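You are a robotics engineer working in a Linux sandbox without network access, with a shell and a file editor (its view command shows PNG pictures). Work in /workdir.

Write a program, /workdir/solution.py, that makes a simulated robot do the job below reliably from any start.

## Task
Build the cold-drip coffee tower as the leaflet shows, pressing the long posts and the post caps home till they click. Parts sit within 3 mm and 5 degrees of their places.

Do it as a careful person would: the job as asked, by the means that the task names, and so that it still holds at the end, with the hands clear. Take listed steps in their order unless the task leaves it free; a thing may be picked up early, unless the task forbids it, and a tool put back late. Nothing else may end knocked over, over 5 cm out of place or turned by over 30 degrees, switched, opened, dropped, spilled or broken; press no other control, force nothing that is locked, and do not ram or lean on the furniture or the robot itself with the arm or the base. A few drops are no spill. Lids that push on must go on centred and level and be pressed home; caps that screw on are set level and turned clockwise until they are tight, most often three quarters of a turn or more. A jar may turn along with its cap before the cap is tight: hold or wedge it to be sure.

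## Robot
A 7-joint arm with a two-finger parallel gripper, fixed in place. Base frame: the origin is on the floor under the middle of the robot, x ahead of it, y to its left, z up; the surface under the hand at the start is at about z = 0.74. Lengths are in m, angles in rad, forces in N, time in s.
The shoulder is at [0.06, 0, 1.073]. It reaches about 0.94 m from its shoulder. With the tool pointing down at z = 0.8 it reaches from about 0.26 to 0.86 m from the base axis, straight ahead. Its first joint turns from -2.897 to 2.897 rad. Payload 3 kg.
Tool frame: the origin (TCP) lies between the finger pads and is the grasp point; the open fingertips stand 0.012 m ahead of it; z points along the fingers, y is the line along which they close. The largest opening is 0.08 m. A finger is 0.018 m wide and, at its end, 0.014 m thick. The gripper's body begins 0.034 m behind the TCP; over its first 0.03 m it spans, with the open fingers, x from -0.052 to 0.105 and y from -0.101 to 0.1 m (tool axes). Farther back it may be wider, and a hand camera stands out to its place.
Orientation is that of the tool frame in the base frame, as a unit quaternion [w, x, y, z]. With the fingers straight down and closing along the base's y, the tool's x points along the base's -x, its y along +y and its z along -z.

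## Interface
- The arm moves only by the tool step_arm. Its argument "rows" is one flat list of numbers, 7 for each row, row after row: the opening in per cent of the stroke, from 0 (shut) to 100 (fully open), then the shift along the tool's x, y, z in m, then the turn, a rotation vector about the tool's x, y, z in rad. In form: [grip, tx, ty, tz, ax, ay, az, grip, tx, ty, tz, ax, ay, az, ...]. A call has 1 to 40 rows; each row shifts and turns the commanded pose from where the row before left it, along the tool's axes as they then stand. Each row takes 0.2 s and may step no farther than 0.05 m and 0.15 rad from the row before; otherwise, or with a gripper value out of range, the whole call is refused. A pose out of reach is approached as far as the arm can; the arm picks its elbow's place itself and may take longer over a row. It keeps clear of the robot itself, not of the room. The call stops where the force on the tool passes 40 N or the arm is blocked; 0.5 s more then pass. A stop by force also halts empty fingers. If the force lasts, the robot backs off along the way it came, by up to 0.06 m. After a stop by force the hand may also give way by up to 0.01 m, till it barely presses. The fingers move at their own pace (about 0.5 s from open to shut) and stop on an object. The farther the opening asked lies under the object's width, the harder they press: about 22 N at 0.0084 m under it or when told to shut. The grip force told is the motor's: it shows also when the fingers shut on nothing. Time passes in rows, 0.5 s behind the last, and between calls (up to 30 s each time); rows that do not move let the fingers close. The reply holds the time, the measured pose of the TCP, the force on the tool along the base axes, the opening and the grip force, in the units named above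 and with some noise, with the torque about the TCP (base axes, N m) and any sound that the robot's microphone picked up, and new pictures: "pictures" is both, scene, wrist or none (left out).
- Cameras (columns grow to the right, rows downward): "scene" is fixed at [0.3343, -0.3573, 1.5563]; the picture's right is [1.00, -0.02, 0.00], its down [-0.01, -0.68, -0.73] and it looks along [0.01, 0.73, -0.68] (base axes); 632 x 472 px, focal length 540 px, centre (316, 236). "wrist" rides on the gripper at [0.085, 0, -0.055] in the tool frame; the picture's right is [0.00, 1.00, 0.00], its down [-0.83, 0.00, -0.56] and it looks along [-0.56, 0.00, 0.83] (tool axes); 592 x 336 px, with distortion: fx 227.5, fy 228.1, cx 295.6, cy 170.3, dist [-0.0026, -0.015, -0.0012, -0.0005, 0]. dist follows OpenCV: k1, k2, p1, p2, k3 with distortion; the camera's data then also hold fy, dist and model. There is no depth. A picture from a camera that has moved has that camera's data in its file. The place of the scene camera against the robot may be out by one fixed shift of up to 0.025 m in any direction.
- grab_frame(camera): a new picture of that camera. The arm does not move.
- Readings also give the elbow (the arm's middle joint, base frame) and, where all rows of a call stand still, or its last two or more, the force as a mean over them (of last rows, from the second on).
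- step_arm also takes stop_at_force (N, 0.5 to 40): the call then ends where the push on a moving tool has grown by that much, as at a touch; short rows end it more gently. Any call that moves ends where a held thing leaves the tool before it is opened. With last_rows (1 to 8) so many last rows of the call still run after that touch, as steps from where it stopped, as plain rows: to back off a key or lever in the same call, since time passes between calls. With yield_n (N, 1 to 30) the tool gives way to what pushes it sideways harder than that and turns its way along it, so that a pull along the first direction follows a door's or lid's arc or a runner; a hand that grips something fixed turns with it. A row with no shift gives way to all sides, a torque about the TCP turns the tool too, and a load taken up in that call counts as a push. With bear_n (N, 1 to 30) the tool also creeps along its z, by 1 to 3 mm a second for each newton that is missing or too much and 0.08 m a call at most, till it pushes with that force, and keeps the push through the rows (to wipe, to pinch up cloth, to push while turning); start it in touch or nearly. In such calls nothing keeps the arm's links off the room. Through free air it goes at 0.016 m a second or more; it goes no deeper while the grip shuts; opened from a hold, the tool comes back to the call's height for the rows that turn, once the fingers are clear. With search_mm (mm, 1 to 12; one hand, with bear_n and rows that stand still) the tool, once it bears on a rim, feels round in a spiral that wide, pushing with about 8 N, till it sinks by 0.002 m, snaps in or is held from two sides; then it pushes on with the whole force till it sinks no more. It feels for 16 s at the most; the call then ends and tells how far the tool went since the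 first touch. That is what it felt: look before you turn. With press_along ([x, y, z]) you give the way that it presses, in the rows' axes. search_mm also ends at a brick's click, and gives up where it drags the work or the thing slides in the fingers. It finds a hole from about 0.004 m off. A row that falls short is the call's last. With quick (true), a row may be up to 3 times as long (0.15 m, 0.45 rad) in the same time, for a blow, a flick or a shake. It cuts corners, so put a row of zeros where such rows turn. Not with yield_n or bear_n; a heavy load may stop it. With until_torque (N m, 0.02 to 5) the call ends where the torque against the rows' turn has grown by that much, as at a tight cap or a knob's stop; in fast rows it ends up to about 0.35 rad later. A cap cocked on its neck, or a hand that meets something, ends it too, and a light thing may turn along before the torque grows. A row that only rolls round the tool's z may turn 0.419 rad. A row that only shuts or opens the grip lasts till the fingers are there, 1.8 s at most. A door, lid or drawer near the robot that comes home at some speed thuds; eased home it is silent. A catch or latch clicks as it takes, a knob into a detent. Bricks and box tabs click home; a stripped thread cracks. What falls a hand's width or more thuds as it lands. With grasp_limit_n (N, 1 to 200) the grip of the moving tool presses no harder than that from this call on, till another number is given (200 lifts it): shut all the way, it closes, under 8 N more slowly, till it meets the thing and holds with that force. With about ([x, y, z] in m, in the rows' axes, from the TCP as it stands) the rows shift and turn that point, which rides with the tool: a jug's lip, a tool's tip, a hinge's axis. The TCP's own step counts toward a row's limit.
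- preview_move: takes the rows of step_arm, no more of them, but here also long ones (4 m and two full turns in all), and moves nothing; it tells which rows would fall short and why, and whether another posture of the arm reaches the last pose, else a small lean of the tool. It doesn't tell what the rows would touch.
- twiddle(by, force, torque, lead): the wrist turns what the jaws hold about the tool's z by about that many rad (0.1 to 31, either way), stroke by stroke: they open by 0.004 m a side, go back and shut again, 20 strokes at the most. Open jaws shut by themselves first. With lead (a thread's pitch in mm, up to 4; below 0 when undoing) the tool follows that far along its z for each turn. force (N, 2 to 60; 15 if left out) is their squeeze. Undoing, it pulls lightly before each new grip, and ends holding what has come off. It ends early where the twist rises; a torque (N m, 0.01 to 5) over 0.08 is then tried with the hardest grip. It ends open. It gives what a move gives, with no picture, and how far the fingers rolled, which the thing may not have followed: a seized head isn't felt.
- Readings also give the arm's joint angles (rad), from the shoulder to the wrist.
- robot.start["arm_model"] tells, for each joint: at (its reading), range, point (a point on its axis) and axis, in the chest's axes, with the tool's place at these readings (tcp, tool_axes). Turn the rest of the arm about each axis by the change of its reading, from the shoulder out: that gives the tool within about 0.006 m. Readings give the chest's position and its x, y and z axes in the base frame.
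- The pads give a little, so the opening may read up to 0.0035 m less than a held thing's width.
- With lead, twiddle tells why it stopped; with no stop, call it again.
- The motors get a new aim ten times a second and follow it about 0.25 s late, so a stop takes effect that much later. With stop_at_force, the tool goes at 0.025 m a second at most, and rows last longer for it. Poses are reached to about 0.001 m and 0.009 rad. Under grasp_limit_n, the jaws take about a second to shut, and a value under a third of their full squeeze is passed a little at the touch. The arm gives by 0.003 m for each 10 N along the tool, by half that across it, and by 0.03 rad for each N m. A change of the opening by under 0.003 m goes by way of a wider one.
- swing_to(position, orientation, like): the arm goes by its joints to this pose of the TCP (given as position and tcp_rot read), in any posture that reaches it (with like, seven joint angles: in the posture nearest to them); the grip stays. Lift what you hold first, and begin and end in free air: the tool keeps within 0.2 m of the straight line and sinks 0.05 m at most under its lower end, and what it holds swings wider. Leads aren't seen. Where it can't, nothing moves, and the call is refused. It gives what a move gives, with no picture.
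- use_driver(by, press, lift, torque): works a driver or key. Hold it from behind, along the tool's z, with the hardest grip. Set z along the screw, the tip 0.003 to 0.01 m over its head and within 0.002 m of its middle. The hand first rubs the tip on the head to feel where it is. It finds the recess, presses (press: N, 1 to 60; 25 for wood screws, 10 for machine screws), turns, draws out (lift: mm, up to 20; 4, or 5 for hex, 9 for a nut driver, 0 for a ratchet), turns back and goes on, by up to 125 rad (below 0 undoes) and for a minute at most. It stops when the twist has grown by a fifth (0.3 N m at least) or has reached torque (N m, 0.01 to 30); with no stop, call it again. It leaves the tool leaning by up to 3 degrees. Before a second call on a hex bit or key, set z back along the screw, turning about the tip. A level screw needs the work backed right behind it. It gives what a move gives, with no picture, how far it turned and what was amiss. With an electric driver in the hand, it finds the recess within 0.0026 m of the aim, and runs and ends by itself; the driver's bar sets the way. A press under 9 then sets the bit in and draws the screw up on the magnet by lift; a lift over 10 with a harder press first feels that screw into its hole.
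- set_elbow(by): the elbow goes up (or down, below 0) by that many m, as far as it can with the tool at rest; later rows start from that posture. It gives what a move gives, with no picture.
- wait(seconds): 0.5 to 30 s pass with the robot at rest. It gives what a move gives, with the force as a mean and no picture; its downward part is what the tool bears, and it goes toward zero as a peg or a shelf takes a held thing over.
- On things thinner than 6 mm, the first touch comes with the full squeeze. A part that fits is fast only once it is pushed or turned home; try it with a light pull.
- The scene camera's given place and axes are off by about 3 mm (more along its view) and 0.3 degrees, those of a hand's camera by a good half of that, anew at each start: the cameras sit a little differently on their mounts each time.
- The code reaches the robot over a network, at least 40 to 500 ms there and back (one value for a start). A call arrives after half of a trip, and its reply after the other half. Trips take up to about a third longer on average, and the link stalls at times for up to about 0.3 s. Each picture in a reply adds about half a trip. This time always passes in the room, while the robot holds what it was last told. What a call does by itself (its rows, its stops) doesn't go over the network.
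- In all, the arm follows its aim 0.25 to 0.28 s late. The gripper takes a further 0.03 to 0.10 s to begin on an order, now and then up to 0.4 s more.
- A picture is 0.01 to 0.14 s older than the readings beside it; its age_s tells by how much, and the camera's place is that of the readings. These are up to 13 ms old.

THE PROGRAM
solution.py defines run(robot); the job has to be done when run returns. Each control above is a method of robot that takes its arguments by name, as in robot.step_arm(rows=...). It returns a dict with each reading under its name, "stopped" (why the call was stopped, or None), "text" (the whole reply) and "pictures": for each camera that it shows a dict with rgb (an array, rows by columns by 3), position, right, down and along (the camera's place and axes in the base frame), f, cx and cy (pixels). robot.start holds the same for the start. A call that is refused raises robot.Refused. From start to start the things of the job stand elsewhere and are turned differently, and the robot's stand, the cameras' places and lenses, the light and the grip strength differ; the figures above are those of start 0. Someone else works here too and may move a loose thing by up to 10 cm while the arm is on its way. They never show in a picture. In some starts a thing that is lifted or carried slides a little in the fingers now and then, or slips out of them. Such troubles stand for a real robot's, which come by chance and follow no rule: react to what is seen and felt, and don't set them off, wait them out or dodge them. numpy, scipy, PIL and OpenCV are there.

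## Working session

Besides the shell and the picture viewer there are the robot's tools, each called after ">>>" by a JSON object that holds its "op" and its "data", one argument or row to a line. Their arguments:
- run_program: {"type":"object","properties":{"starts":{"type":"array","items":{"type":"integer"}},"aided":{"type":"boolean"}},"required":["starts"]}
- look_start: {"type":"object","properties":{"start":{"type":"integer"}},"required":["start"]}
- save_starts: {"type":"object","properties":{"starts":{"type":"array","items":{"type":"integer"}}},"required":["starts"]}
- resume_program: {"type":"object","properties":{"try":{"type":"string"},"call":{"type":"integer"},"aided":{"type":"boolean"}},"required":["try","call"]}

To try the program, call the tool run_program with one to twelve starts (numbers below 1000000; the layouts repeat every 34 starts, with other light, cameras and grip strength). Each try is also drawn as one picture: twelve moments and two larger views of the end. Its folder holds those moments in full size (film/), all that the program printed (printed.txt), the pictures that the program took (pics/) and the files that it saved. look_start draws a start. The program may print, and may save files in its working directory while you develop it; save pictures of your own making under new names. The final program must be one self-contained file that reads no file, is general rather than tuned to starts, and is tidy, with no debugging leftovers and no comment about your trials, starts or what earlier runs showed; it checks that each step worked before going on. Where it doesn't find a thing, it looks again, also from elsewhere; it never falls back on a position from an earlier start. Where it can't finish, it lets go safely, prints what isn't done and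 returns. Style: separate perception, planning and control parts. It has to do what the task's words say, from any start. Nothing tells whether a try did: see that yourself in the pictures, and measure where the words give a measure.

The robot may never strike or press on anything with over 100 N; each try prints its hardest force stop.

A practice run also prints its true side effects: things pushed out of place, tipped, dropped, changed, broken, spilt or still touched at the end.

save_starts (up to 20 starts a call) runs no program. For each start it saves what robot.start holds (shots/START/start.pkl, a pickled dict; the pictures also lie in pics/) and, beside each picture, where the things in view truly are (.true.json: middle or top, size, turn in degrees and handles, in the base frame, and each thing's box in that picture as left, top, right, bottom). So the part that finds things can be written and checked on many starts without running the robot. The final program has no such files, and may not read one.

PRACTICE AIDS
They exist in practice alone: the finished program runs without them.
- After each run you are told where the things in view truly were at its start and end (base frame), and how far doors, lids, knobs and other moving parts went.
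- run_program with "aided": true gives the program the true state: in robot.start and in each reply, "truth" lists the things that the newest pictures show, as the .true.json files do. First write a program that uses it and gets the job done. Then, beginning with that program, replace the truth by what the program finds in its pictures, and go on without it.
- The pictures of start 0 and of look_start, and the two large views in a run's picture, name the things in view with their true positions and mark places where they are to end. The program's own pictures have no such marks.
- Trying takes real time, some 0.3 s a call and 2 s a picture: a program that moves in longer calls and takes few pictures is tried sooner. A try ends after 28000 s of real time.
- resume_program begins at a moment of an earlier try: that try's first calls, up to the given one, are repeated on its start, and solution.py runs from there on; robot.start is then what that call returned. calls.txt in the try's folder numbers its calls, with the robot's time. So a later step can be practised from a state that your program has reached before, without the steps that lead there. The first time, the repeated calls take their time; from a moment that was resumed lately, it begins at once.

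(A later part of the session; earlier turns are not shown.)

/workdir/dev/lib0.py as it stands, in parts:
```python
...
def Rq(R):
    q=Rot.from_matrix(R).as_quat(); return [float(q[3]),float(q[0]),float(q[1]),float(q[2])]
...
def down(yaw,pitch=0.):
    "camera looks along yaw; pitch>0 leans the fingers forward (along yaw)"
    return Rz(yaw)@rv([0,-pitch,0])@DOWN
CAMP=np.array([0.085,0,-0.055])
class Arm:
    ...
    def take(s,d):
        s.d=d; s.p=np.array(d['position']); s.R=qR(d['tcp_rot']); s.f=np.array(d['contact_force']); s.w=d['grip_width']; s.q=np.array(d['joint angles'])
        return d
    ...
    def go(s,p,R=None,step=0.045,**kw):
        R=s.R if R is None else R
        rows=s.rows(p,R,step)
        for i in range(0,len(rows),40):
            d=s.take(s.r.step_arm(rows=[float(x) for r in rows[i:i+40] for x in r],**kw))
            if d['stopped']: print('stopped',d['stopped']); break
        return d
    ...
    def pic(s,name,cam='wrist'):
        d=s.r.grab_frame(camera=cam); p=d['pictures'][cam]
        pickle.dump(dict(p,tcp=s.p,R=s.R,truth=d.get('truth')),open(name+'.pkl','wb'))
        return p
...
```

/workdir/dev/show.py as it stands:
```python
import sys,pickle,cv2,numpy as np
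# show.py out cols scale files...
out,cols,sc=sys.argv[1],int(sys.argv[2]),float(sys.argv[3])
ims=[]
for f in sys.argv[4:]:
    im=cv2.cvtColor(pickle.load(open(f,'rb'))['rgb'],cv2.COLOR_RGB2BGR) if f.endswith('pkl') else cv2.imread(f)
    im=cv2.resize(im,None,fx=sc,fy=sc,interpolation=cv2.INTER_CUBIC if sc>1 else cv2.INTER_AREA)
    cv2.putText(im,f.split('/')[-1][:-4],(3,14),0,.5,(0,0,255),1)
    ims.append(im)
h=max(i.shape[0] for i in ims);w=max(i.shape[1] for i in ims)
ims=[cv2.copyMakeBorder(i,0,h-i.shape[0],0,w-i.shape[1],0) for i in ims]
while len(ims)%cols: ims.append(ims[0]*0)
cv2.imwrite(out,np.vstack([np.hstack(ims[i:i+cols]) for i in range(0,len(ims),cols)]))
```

View /workdir/view/a.png

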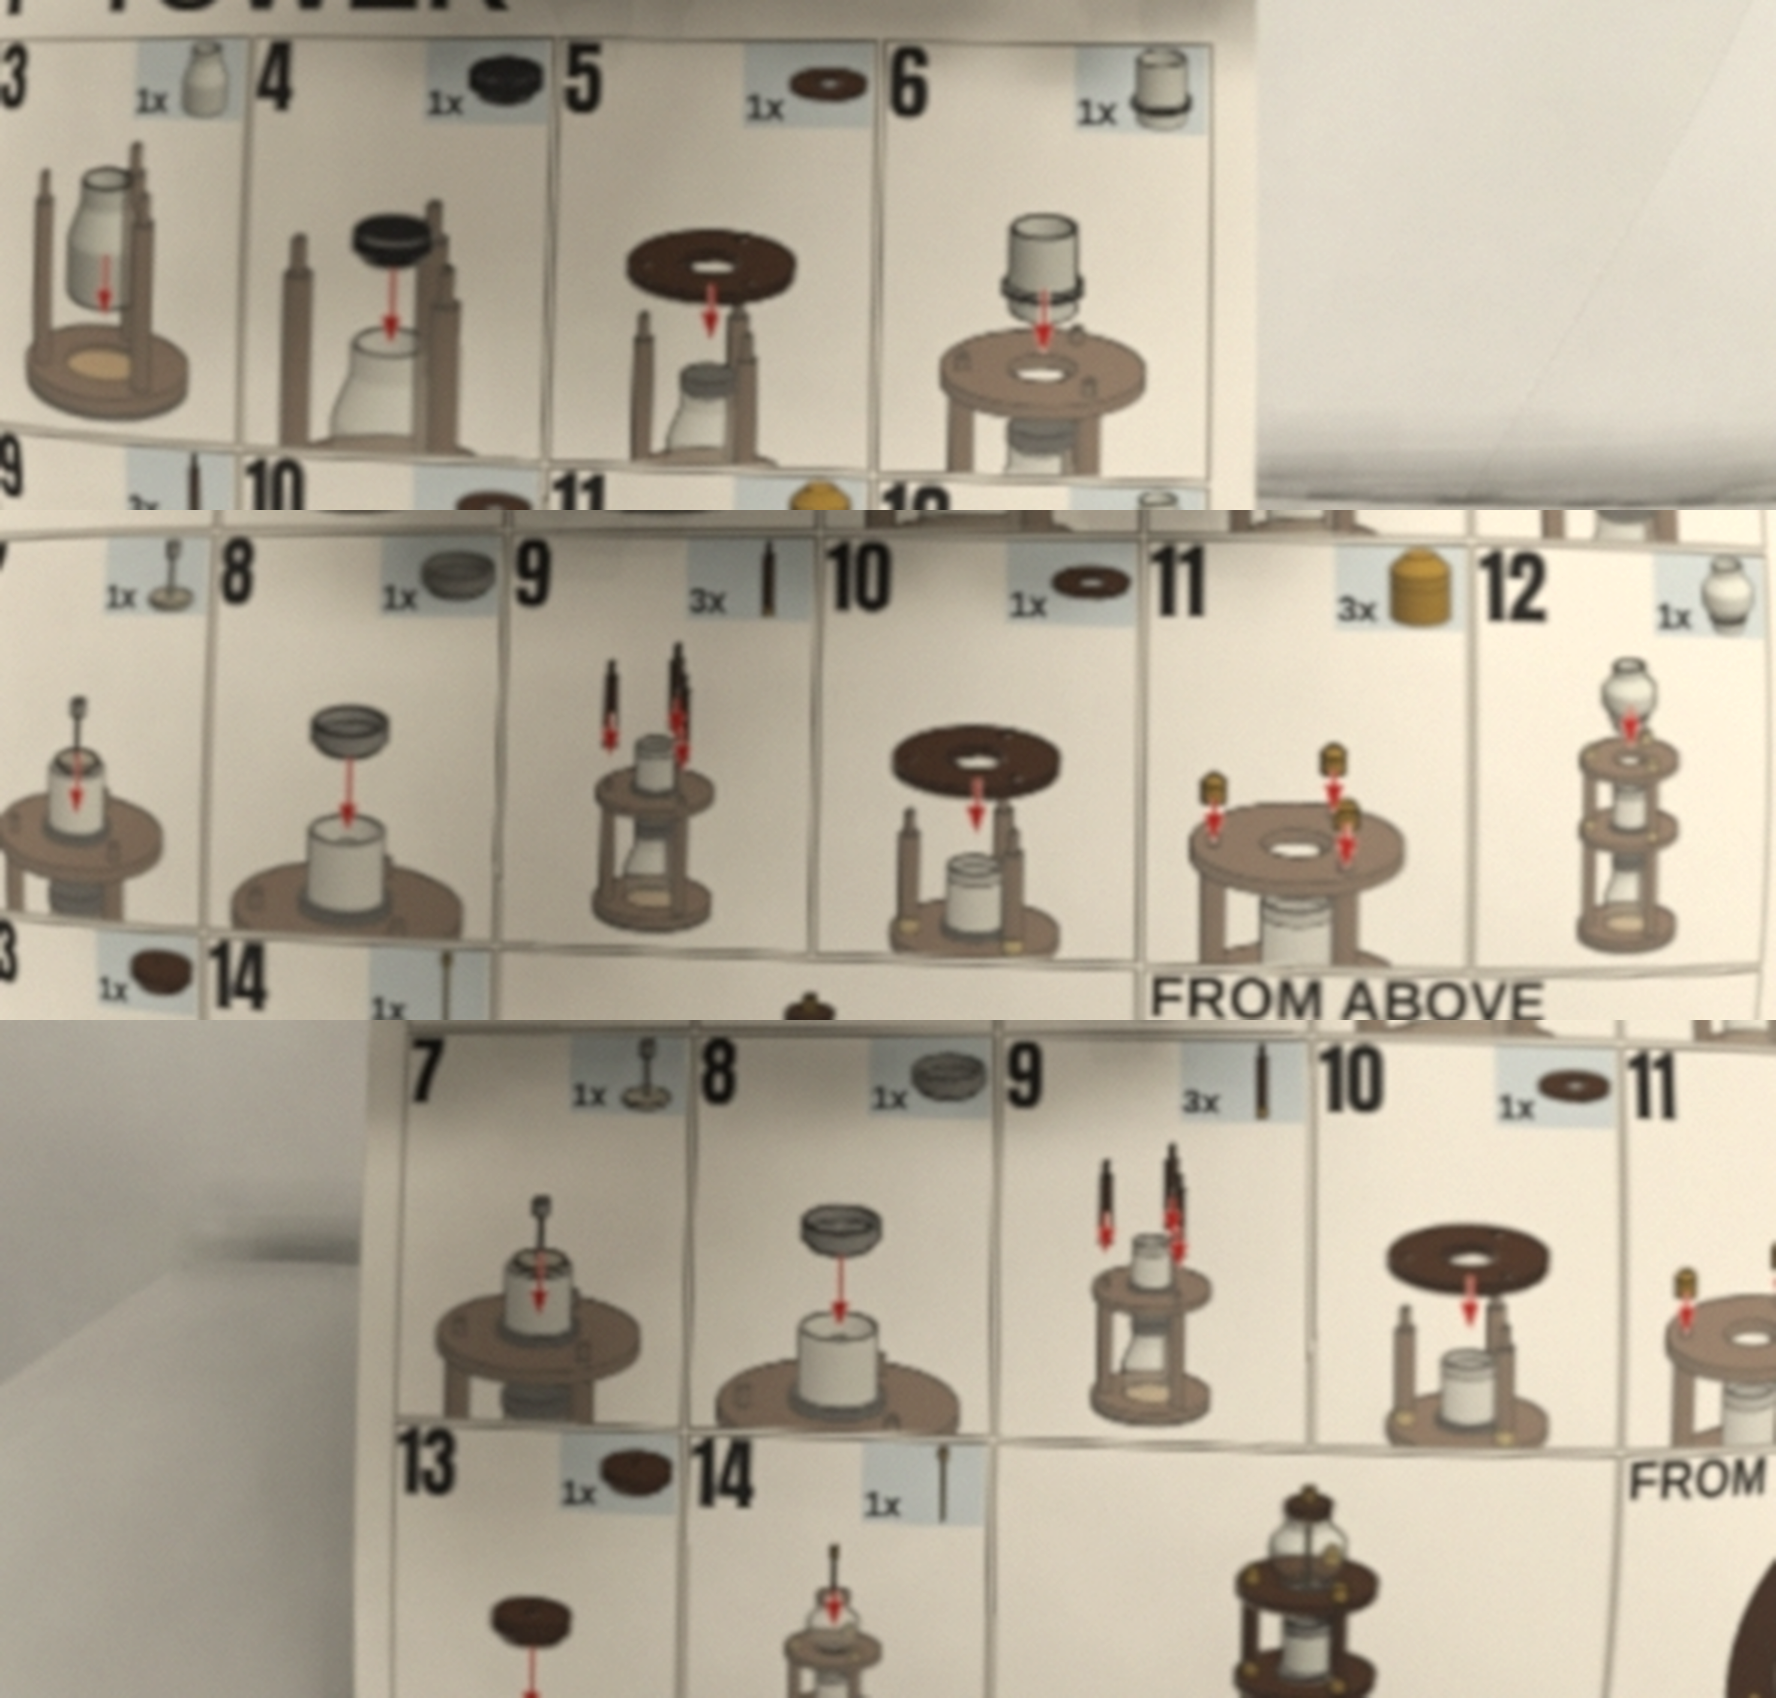

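View /workdir/runs/004_start0/film.png

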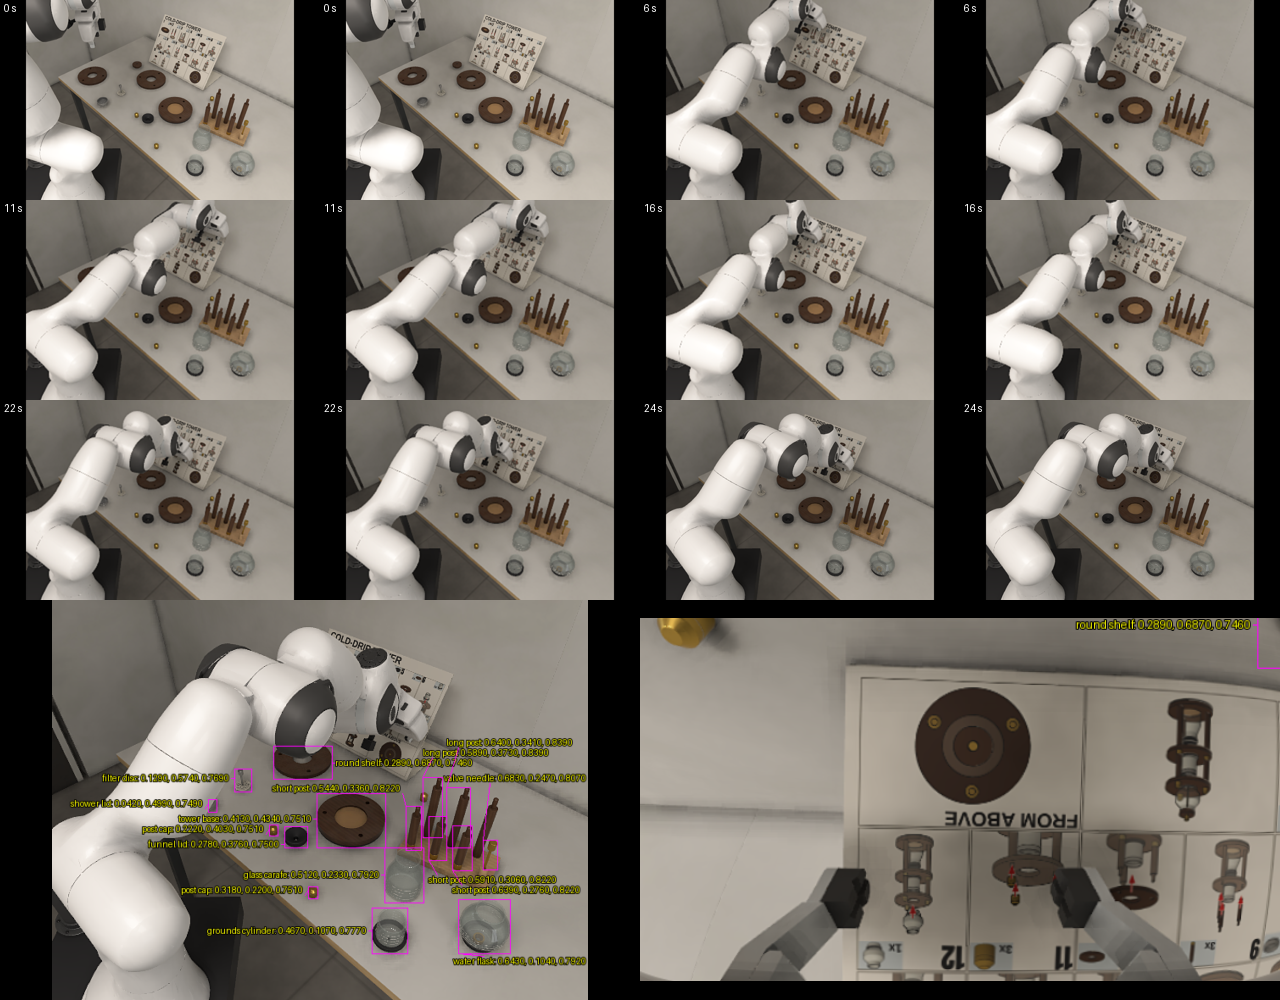

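```bash
cd /workdir; python3 - <<'E'
import sys; sys.path.insert(0,'/workdir/dev')
from lib0 import *
ims=[]
for s in range(34):
    d=pickle.load(open(f'shots/{s}/start.pkl','rb')); c=d['pictures']['wrist']
    R=np.array(d['arm_model']['tool_axes']).T
    Rc=np.array([c['right'],c['down'],c['along']]).T
    if s<14: print(s,(R.T@(c['position']-np.array(d['position']))*1e3).round(1),np.degrees(Rot.from_matrix(R.T@Rc).as_euler('xyz')).round(2),c['f'],c['fy'],c['cx'],c['cy'],c['dist'], (np.array(d['arm_model']['tcp'])+d['chest position']-d['position']).round(4))
    if s<12: ims.append(cv2.resize(cv2.cvtColor(c['rgb'],cv2.COLOR_RGB2BGR)[215:305,150:440],None,fx=2,fy=2,interpolation=cv2.INTER_CUBIC))
cv2.imwrite('view/a.png',np.vstack([np.hstack(ims[i:i+3]) for i in range(0,12,3)]))
E
cat dev/lib0.py > solution.py; cat >> solution.py <<'E'
def run(robot):
    A=Arm(robot)
    T={'shelf':(.289,.687,.746),'lid':(.2,.827,.75),'filter':(.129,.574,.765),'shower':(.042,.499,.75),'cap':(.222,.403,.75),'funnel':(.278,.376,.75),'base':(.413,.434,.755),'carafe':(.512,.233,.79),'cyl':(.467,.107,.775),'flask':(.643,.104,.79),'rack':(.61,.31,.83)}
    for k,t in T.items():
        t=np.array(t); az=np.arctan2(t[1],t[0]-.06)
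        big=k in('shelf','base','carafe','flask','cyl')
        views=[(0,0,.17 if big else .12),(0,-20,.18 if big else .125),(0,25,.2 if big else .135)]
        if k=='rack': views=[(0,0,.25),(0,-25,.27),(0,25,.27)]
        if k=='lid': views=[(0,10,.125),(0,0,.125),(0,30,.135)]
        for i,(dy,pi,dist) in enumerate(views):
            R=down(az+np.radians(dy),np.radians(pi))
            al=R@np.array([-.56,0,.83])
            p=t-al*dist-R@CAMP
            p[2]=max(p[2],{'carafe':.88,'flask':.88,'cyl':.85,'rack':.97,'filter':.82}.get(k,.785))
            if i==0:
                A.go([A.p[0],A.p[1],1.0]); A.go([p[0],p[1],1.0],R)
            A.go(p,R); r=A.go(p,R); print(k,i,(A.p-p).round(4))
            A.pic(f'{k}{i}')
E
```

```text
0 [ 85.8   0.1 -54.3] [-3.424e+01  5.000e-02  9.008e+01] 227.5 228.1 295.6 170.3 [-0.0026 -0.015  -0.0012 -0.0005  0.    ] [-0.      0.0003  0.0002]
1 [ 84.2  -0.  -54.2] [-3.424e+01  7.000e-02  9.005e+01] 227.5 228.1 295.6 170.3 [-0.0026 -0.015  -0.0012 -0.0005  0.    ] [-0.      0.0003  0.0001]
2 [ 86.2   0.7 -53.6] [-3.424e+01 -2.000e-02  9.007e+01] 227.5 228.1 295.6 170.3 [-0.0026 -0.015  -0.0012 -0.0005  0.    ] [-0.0002  0.0001 -0.0001]
3 [ 84.6  -1.3 -54.1] [-3.42e+01  5.00e-02  9.00e+01] 227.5 228.1 295.6 170.3 [-0.0026 -0.015  -0.0012 -0.0005  0.    ] [ 0.     -0.0004  0.0001]
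4 [ 84.7   0.9 -53.9] [-3.424e+01  3.000e-02  8.997e+01] 227.5 228.1 295.6 170.3 [-0.0026 -0.015  -0.0012 -0.0005  0.    ] [-0.0002  0.0002  0.    ]
5 [ 85.6   1.2 -54. ] [-3.414e+01 -3.000e-02  9.005e+01] 227.5 228.1 295.6 170.3 [-0.0026 -0.015  -0.0012 -0.0005  0.    ] [-0.0002  0.0001  0.    ]
6 [ 83.7   0.8 -53.7] [-3.423e+01 -6.000e-02  9.010e+01] 227.5 228.1 295.6 170.3 [-0.0026 -0.015  -0.0012 -0.0005  0.    ] [0.0003 0.0002 0.    ]
7 [ 84.2  -0.9 -54. ] [-3.421e+01 -2.000e-02  9.002e+01] 227.5 228.1 295.6 170.3 [-0.0026 -0.015  -0.0012 -0.0005  0.    ] [ 0.0001  0.0001 -0.0003]
8 [ 85.6  -0.7 -54.1] [-3.429e+01  4.000e-02  9.004e+01] 227.5 228.1 295.6 170.3 [-0.0026 -0.015  -0.0012 -0.0005  0.    ] [-0.0001  0.0002  0.    ]
9 [ 84.1  -0.4 -54. ] [-34.2   -0.    89.93] 227.5 228.1 295.6 170.3 [-0.0026 -0.015  -0.0012 -0.0005  0.    ] [-0.0001  0.      0.    ]
10 [ 84.8   1.1 -54.2] [-3.425e+01 -1.000e-02  9.001e+01] 227.5 228.1 295.6 170.3 [-0.0026 -0.015  -0.0012 -0.0005  0.    ] [0.0002 0.     0.0001]
11 [ 86.1   0.9 -53.9] [-3.426e+01  2.000e-02  8.997e+01] 227.5 228.1 295.6 170.3 [-0.0026 -0.015  -0.0012 -0.0005  0.    ] [ 0.      0.0002 -0.0001]
12 [ 86.    0.2 -54.1] [-34.22   0.1   89.98] 227.5 228.1 295.6 170.3 [-0.0026 -0.015  -0.0012 -0.0005  0.    ] [ 0.      0.0001 -0.0002]
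13 [ 85.4  -1.3 -54. ] [-3.428e+01  1.000e-02  8.997e+01] 227.5 228.1 295.6 170.3 [-0.0026 -0.015  -0.0012 -0.0005  0.    ] [-0.0001 -0.0001  0.0002]
```

>>> {"op": "run_program", "data": {
  "starts": [0]
}}

```text
start 0: the program ran to its end; ended at 121 s after 121 calls; force stops 0; side effects: none; picture: runs/005_start0/film.png
truly, at the start (base frame, m): tower base middle [0.413, 0.434, 0.751], turned -43.0 degrees; short post middle [0.544, 0.336, 0.822], turned -32.0 degrees; short post middle [0.591, 0.306, 0.822], turned -32.0 degrees; short post middle [0.639, 0.276, 0.822], turned -32.0 degrees; round shelf middle [0.289, 0.687, 0.746], turned -44.0 degrees; round shelf middle [-0.057, 0.729, 0.746], turned 21.0 degrees; glass carafe middle [0.512, 0.233, 0.792], turned 8.0 degrees; funnel lid middle [0.278, 0.376, 0.75], turned 48.0 degrees; grounds cylinder middle [0.467, 0.107, 0.777], turned 148.0 degrees; filter disc middle [0.129, 0.574, 0.769], turned -62.0 degrees; shower lid middle [0.042, 0.499, 0.749], turned -53.0 degrees; water flask middle [0.643, 0.104, 0.792], turned 35.0 degrees; flask lid middle [0.2, 0.827, 0.75], turned 119.0 degrees; valve needle middle [0.683, 0.247, 0.807], turned -32.0 degrees; long post middle [0.589, 0.373, 0.839], turned -32.0 degrees; post cap middle [0.222, 0.403, 0.751], turned 125.0 degrees
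truly, at the end (base frame, m): tower base middle [0.413, 0.434, 0.751], turned -43.0 degrees; short post middle [0.544, 0.336, 0.822], turned -32.0 degrees; short post middle [0.591, 0.306, 0.822], turned -32.0 degrees; short post middle [0.639, 0.276, 0.822], turned -32.0 degrees; round shelf middle [0.289, 0.687, 0.746], turned -44.0 degrees; round shelf middle [-0.057, 0.729, 0.746], turned 21.0 degrees; glass carafe middle [0.512, 0.233, 0.792], turned 8.0 degrees; funnel lid middle [0.278, 0.376, 0.75], turned 48.0 degrees; grounds cylinder middle [0.467, 0.107, 0.777], turned 148.0 degrees; filter disc middle [0.129, 0.574, 0.769], turned -62.0 degrees; shower lid middle [0.042, 0.499, 0.749], turned -53.0 degrees; water flask middle [0.643, 0.104, 0.792], turned 35.0 degrees; flask lid middle [0.146, 0.864, 0.75], turned 120.0 degrees; valve needle middle [0.683, 0.247, 0.807], turned -32.0 degrees; long post middle [0.589, 0.373, 0.839], turned -32.0 degrees; post cap middle [0.222, 0.403, 0.751], turned 125.0 degrees
shelf 0 [-0.0001  0.0001 -0.0001]
shelf 1 [-0.0006 -0.0037 -0.0014]
shelf 2 [ 0.0006  0.0006 -0.0006]
lid 0 [-0.0002 -0.0038  0.0396]
lid 1 [-0.0017 -0.0132  0.0398]
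lid 2 [ 0.0009 -0.     -0.0005]
filter 0 [-0.0004  0.0006  0.0006]
filter 1 [ 0.0002  0.0012 -0.0007]
filter 2 [-0.0002  0.0009  0.0004]
shower 0 [ 0.0003  0.0008 -0.0006]
shower 1 [-0.0006  0.0008  0.0007]
shower 2 [ 0.0007  0.0009 -0.0003]
cap 0 [ 0.0014 -0.0001  0.0006]
cap 1 [0.     0.0005 0.    ]
cap 2 [-0.0007  0.0003 -0.0006]
funnel 0 [-0.0004 -0.0007 -0.0003]
funnel 1 [-0.0006 -0.0004 -0.001 ]
funnel 2 [ 0.0005  0.0005 -0.0013]
base 0 [ 0.0005 -0.0003  0.0002]
base 1 [ 0.0003 -0.0006 -0.0004]
base 2 [-0.0006  0.0001 -0.0003]
carafe 0 [ 0.0006 -0.0005 -0.0005]
carafe 1 [ 0.001  -0.0002  0.0003]
carafe 2 [ 0.0012 -0.0011 -0.0005]
cyl 0 [-0.0006 -0.0003 -0.0005]
cyl 1 [-0.0008  0.0003 -0.001 ]
cyl 2 [ 0.0011  0.0002 -0.0003]
flask 0 [-0.0003  0.0001 -0.0006]
flask 1 [-0.0001  0.0007  0.0003]
flask 2 [ 0.0001 -0.0004  0.0007]
rack 0 [-0.0005 -0.0004 -0.0005]
rack 1 [0.0008 0.0004 0.0002]
rack 2 [-0.0004  0.0011  0.0002]
```

View /workdir/view/a.png

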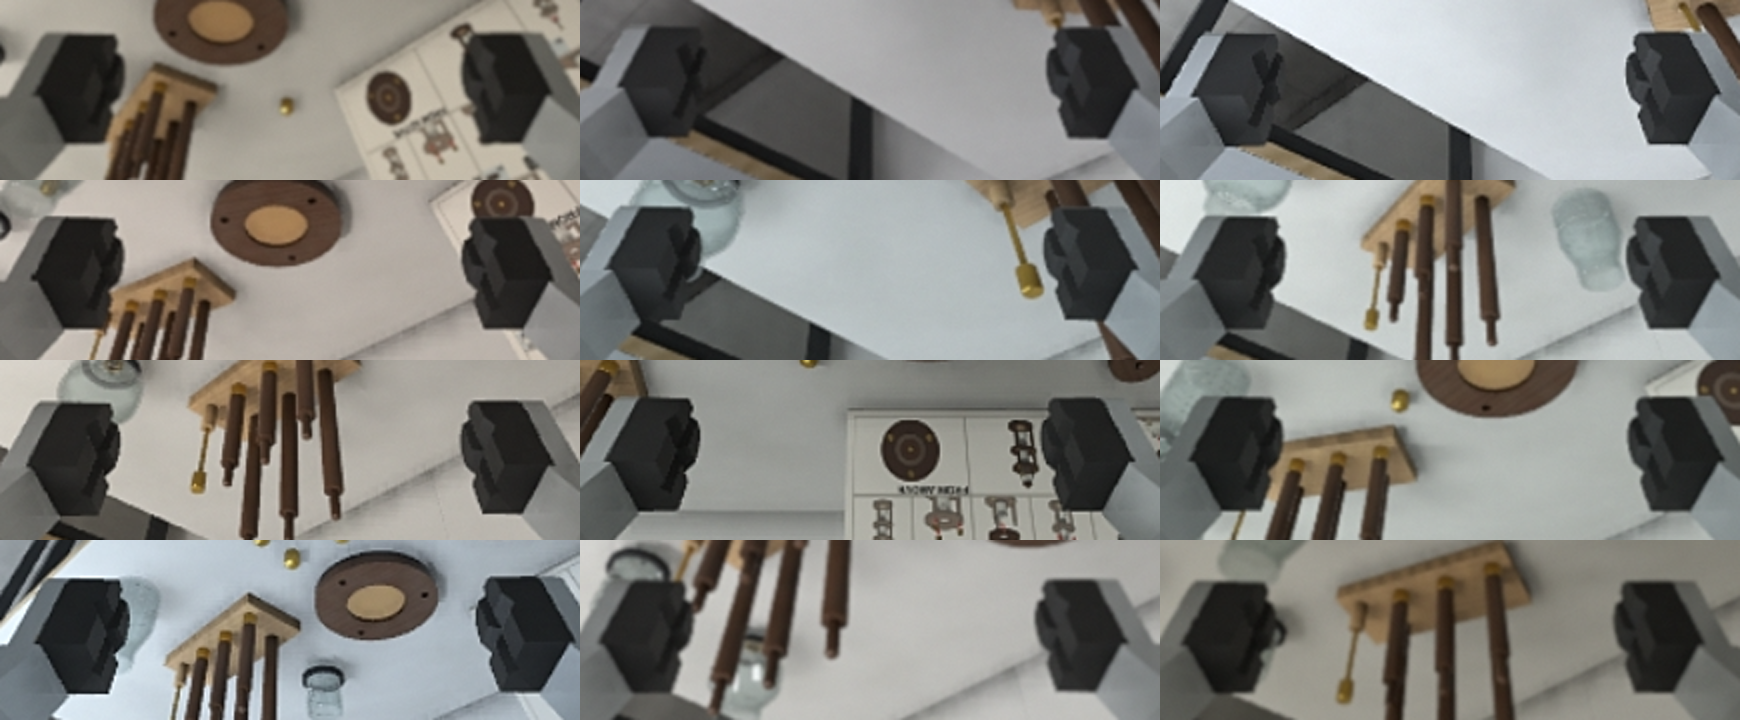

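```bash
cd /workdir; D=runs/005_start0; python3 dev/show.py view/a.png 3 1 $D/{shelf,base,lid,filter,shower}[0-2].pkl;  python3 dev/show.py view/b.png 3 1 $D/{cap,funnel,carafe,cyl,flask,rack}[0-2].pkl
```

```text
(no output)
```

View /workdir/view/a.png

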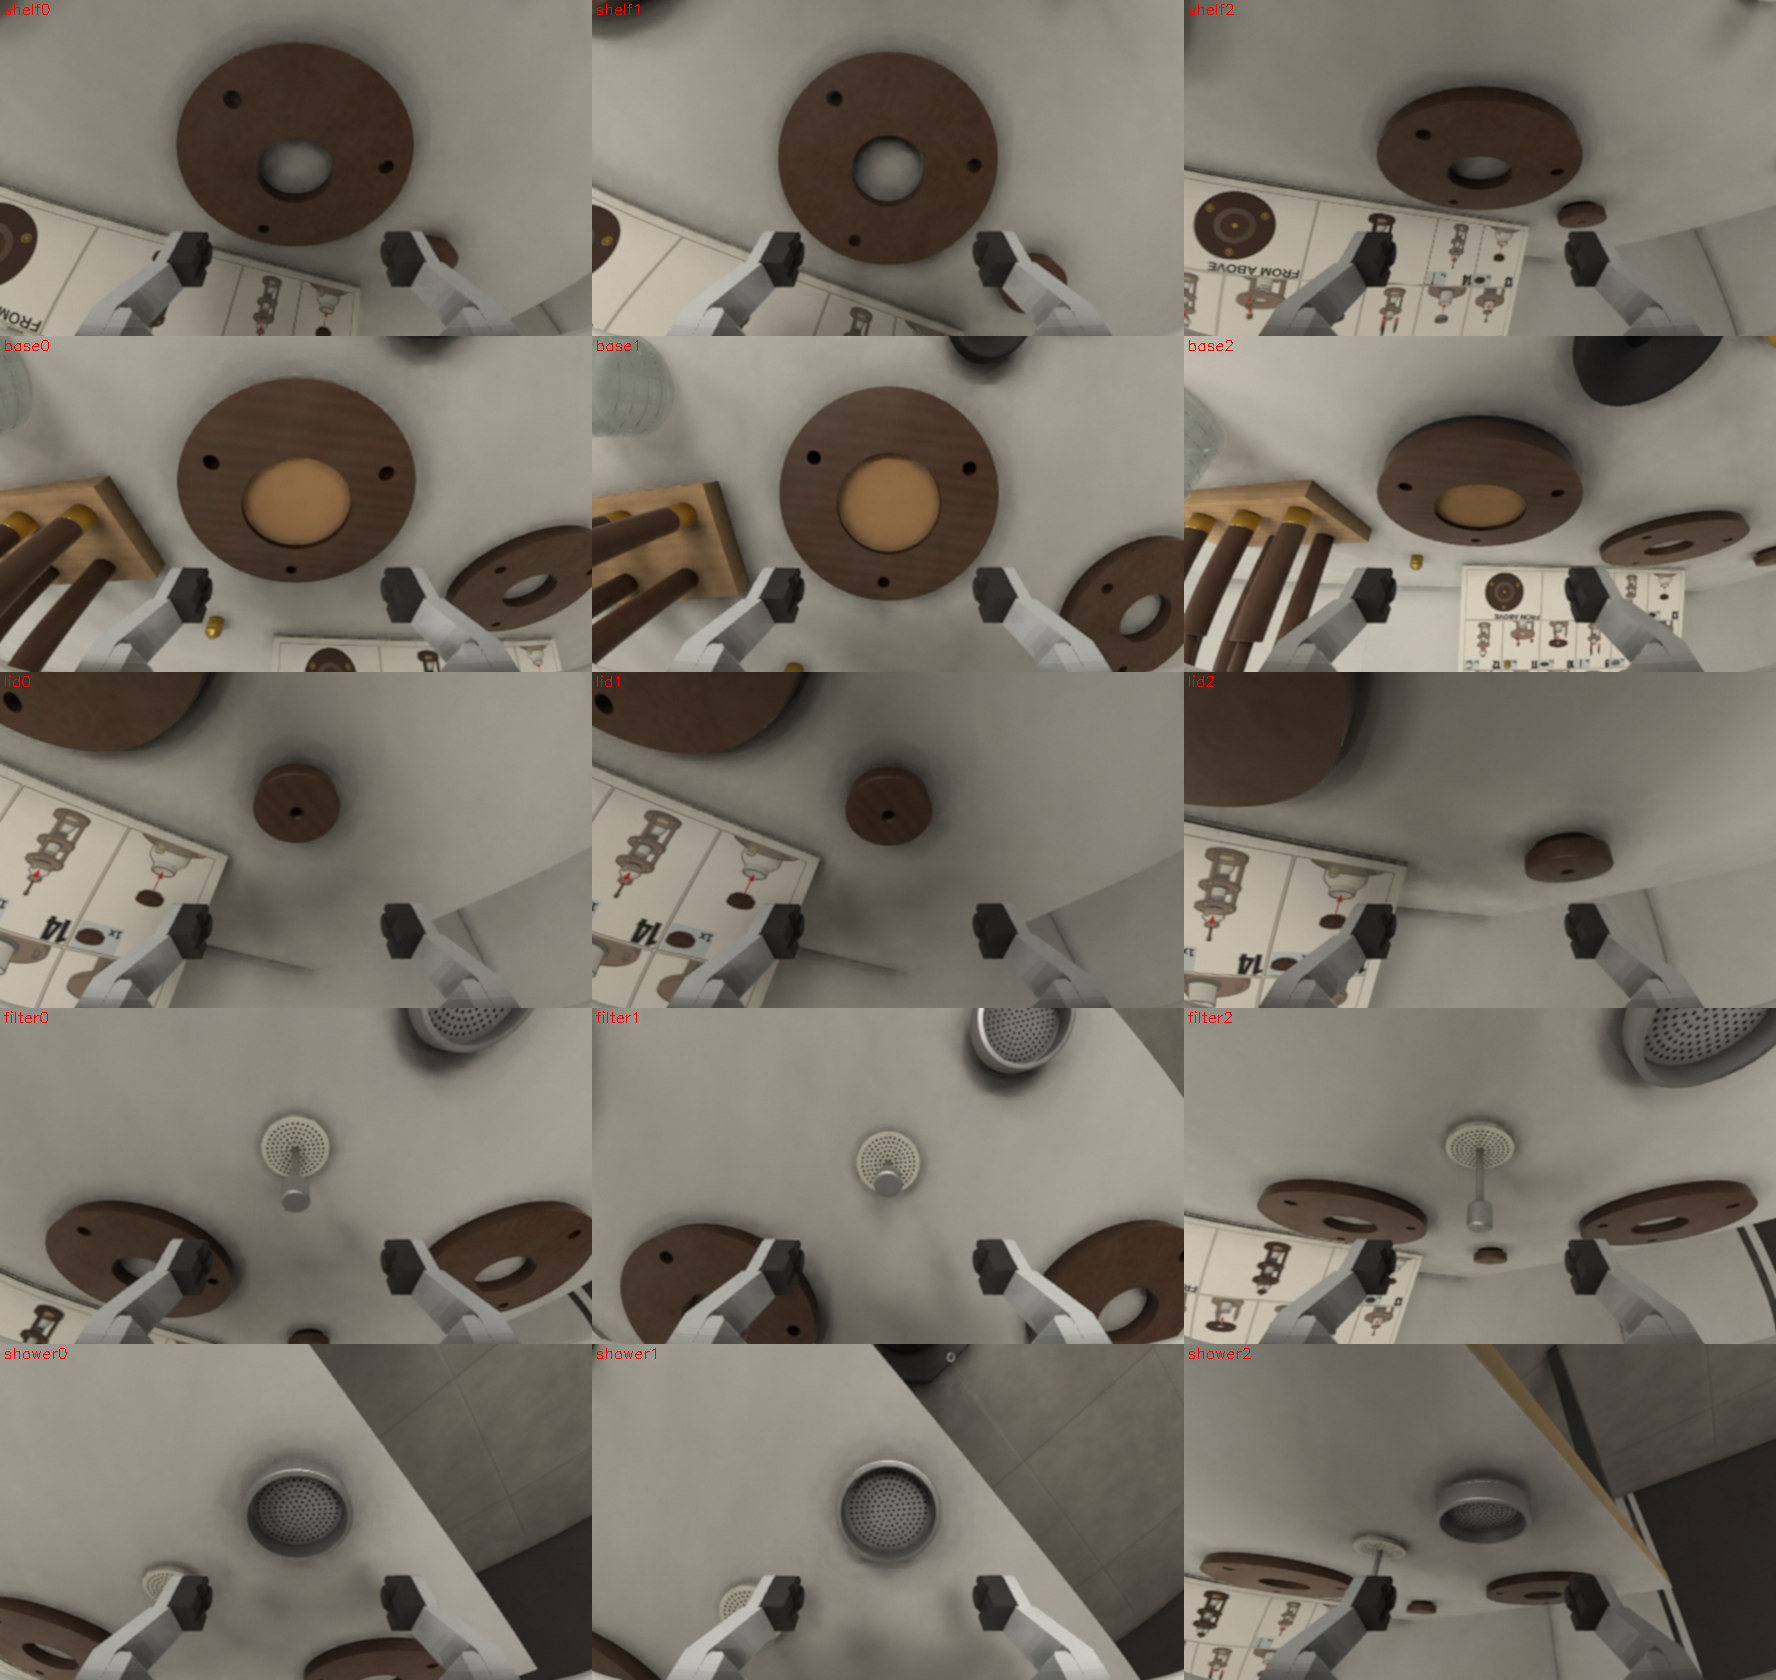

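View /workdir/view/b.png

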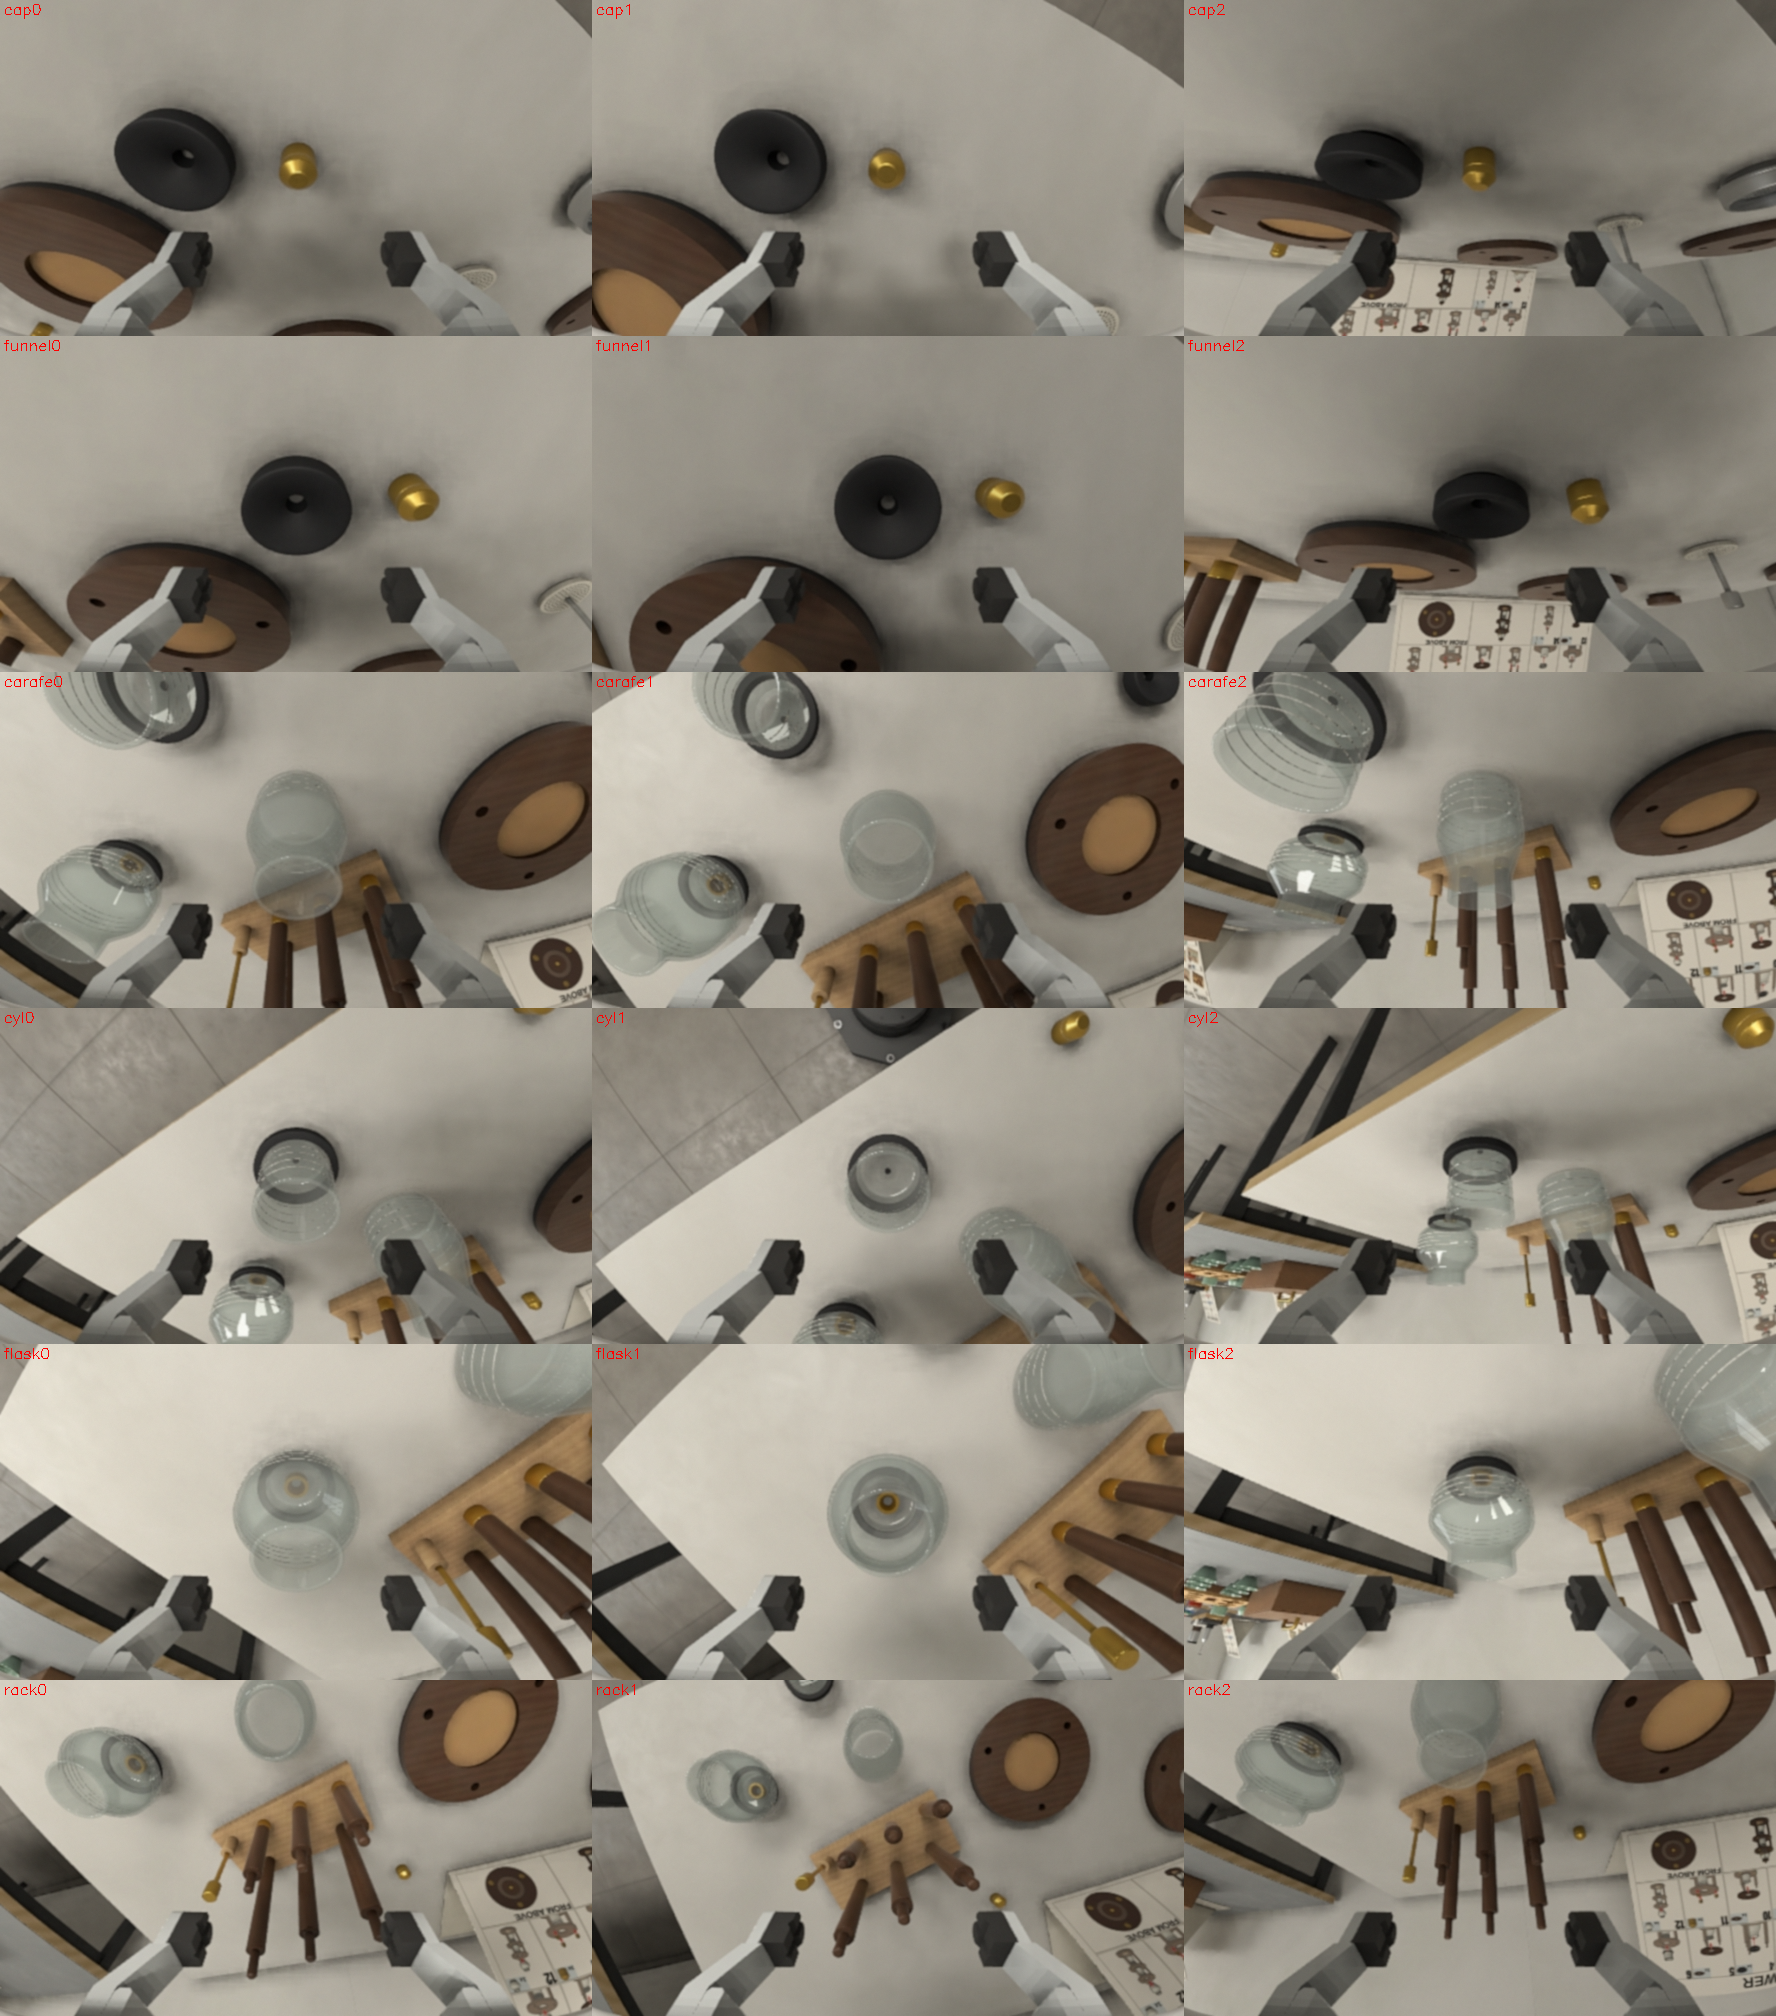

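```bash
cd /workdir; cat dev/lib0.py > solution.py; cat >> solution.py <<'E'
def run(robot):
    A=Arm(robot)
    R=down(0.8); p=np.array([.41,.43,.98])
    A.go(p,R)
    def rep(tag): print(tag,((A.p-p)*1e3).round(1),(Rot.from_matrix(A.R@R.T).as_rotvec()*1e3).round(0),A.d['t'],A.f)
    rep('first')
    for i in range(3): A.take(robot.step_arm(rows=[100,0,0,0,0,0,0])); rep('zero')
    A.take(robot.wait(seconds=1)); rep('wait')
    for i in range(6): A.take(robot.step_arm(rows=[100,0,0.0003,0,0,0,0])); rep('y+.3')
    for i in range(6): A.take(robot.step_arm(rows=[100,0,-0.0003,0,0,0,0])); rep('y-.3')
    for i in range(5): A.go(p,R); rep('corr')
    for i in range(4): A.take(robot.step_arm(rows=[100,0,0,0.003,0,0,0])); rep('z+3')
    for i in range(2): A.take(robot.step_arm(rows=[100,0,0,-0.003,0,0,0]*2+[100,0,0,0,0,0,0]*3)); rep('z-6')
    print(robot.preview_move(rows=[100,-.3,0.3,0,0,0,0]))
    print(A.d.keys())
    c=robot.start['pictures']['scene']
    Rc=np.array([c['right'],c['down'],c['along']]).T
    ctr=c['position']+0.42*c['along']
    A.go([.45,.1,1.1],down(0))
    # tool z along picture down, tool y along the view
    for k,(x,y,z) in enumerate([((0,0,0),(0,0,1),(0,1,0)),((0,0,0),(1,0,0),(0,1,0)),((0,0,0),(0,0,-1),(0,1,0)),((0,0,0),(-1,0,0),(0,1,0))]):
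        y=np.array(y,float);z=np.array(z,float);Rt=Rc@np.array([np.cross(y,z),y,z]).T
        pt=ctr+Rt@np.array([0,0,.06])
        try:
            A.take(robot.swing_to(position=[float(v) for v in pt],orientation=Rq(Rt))); A.go(pt,Rt); print(k,A.p-pt,A.q)
            A.pic(f'hand{k}','scene')
        except robot.Refused as e: print(k,e)
E
```

```text
(no output)
```

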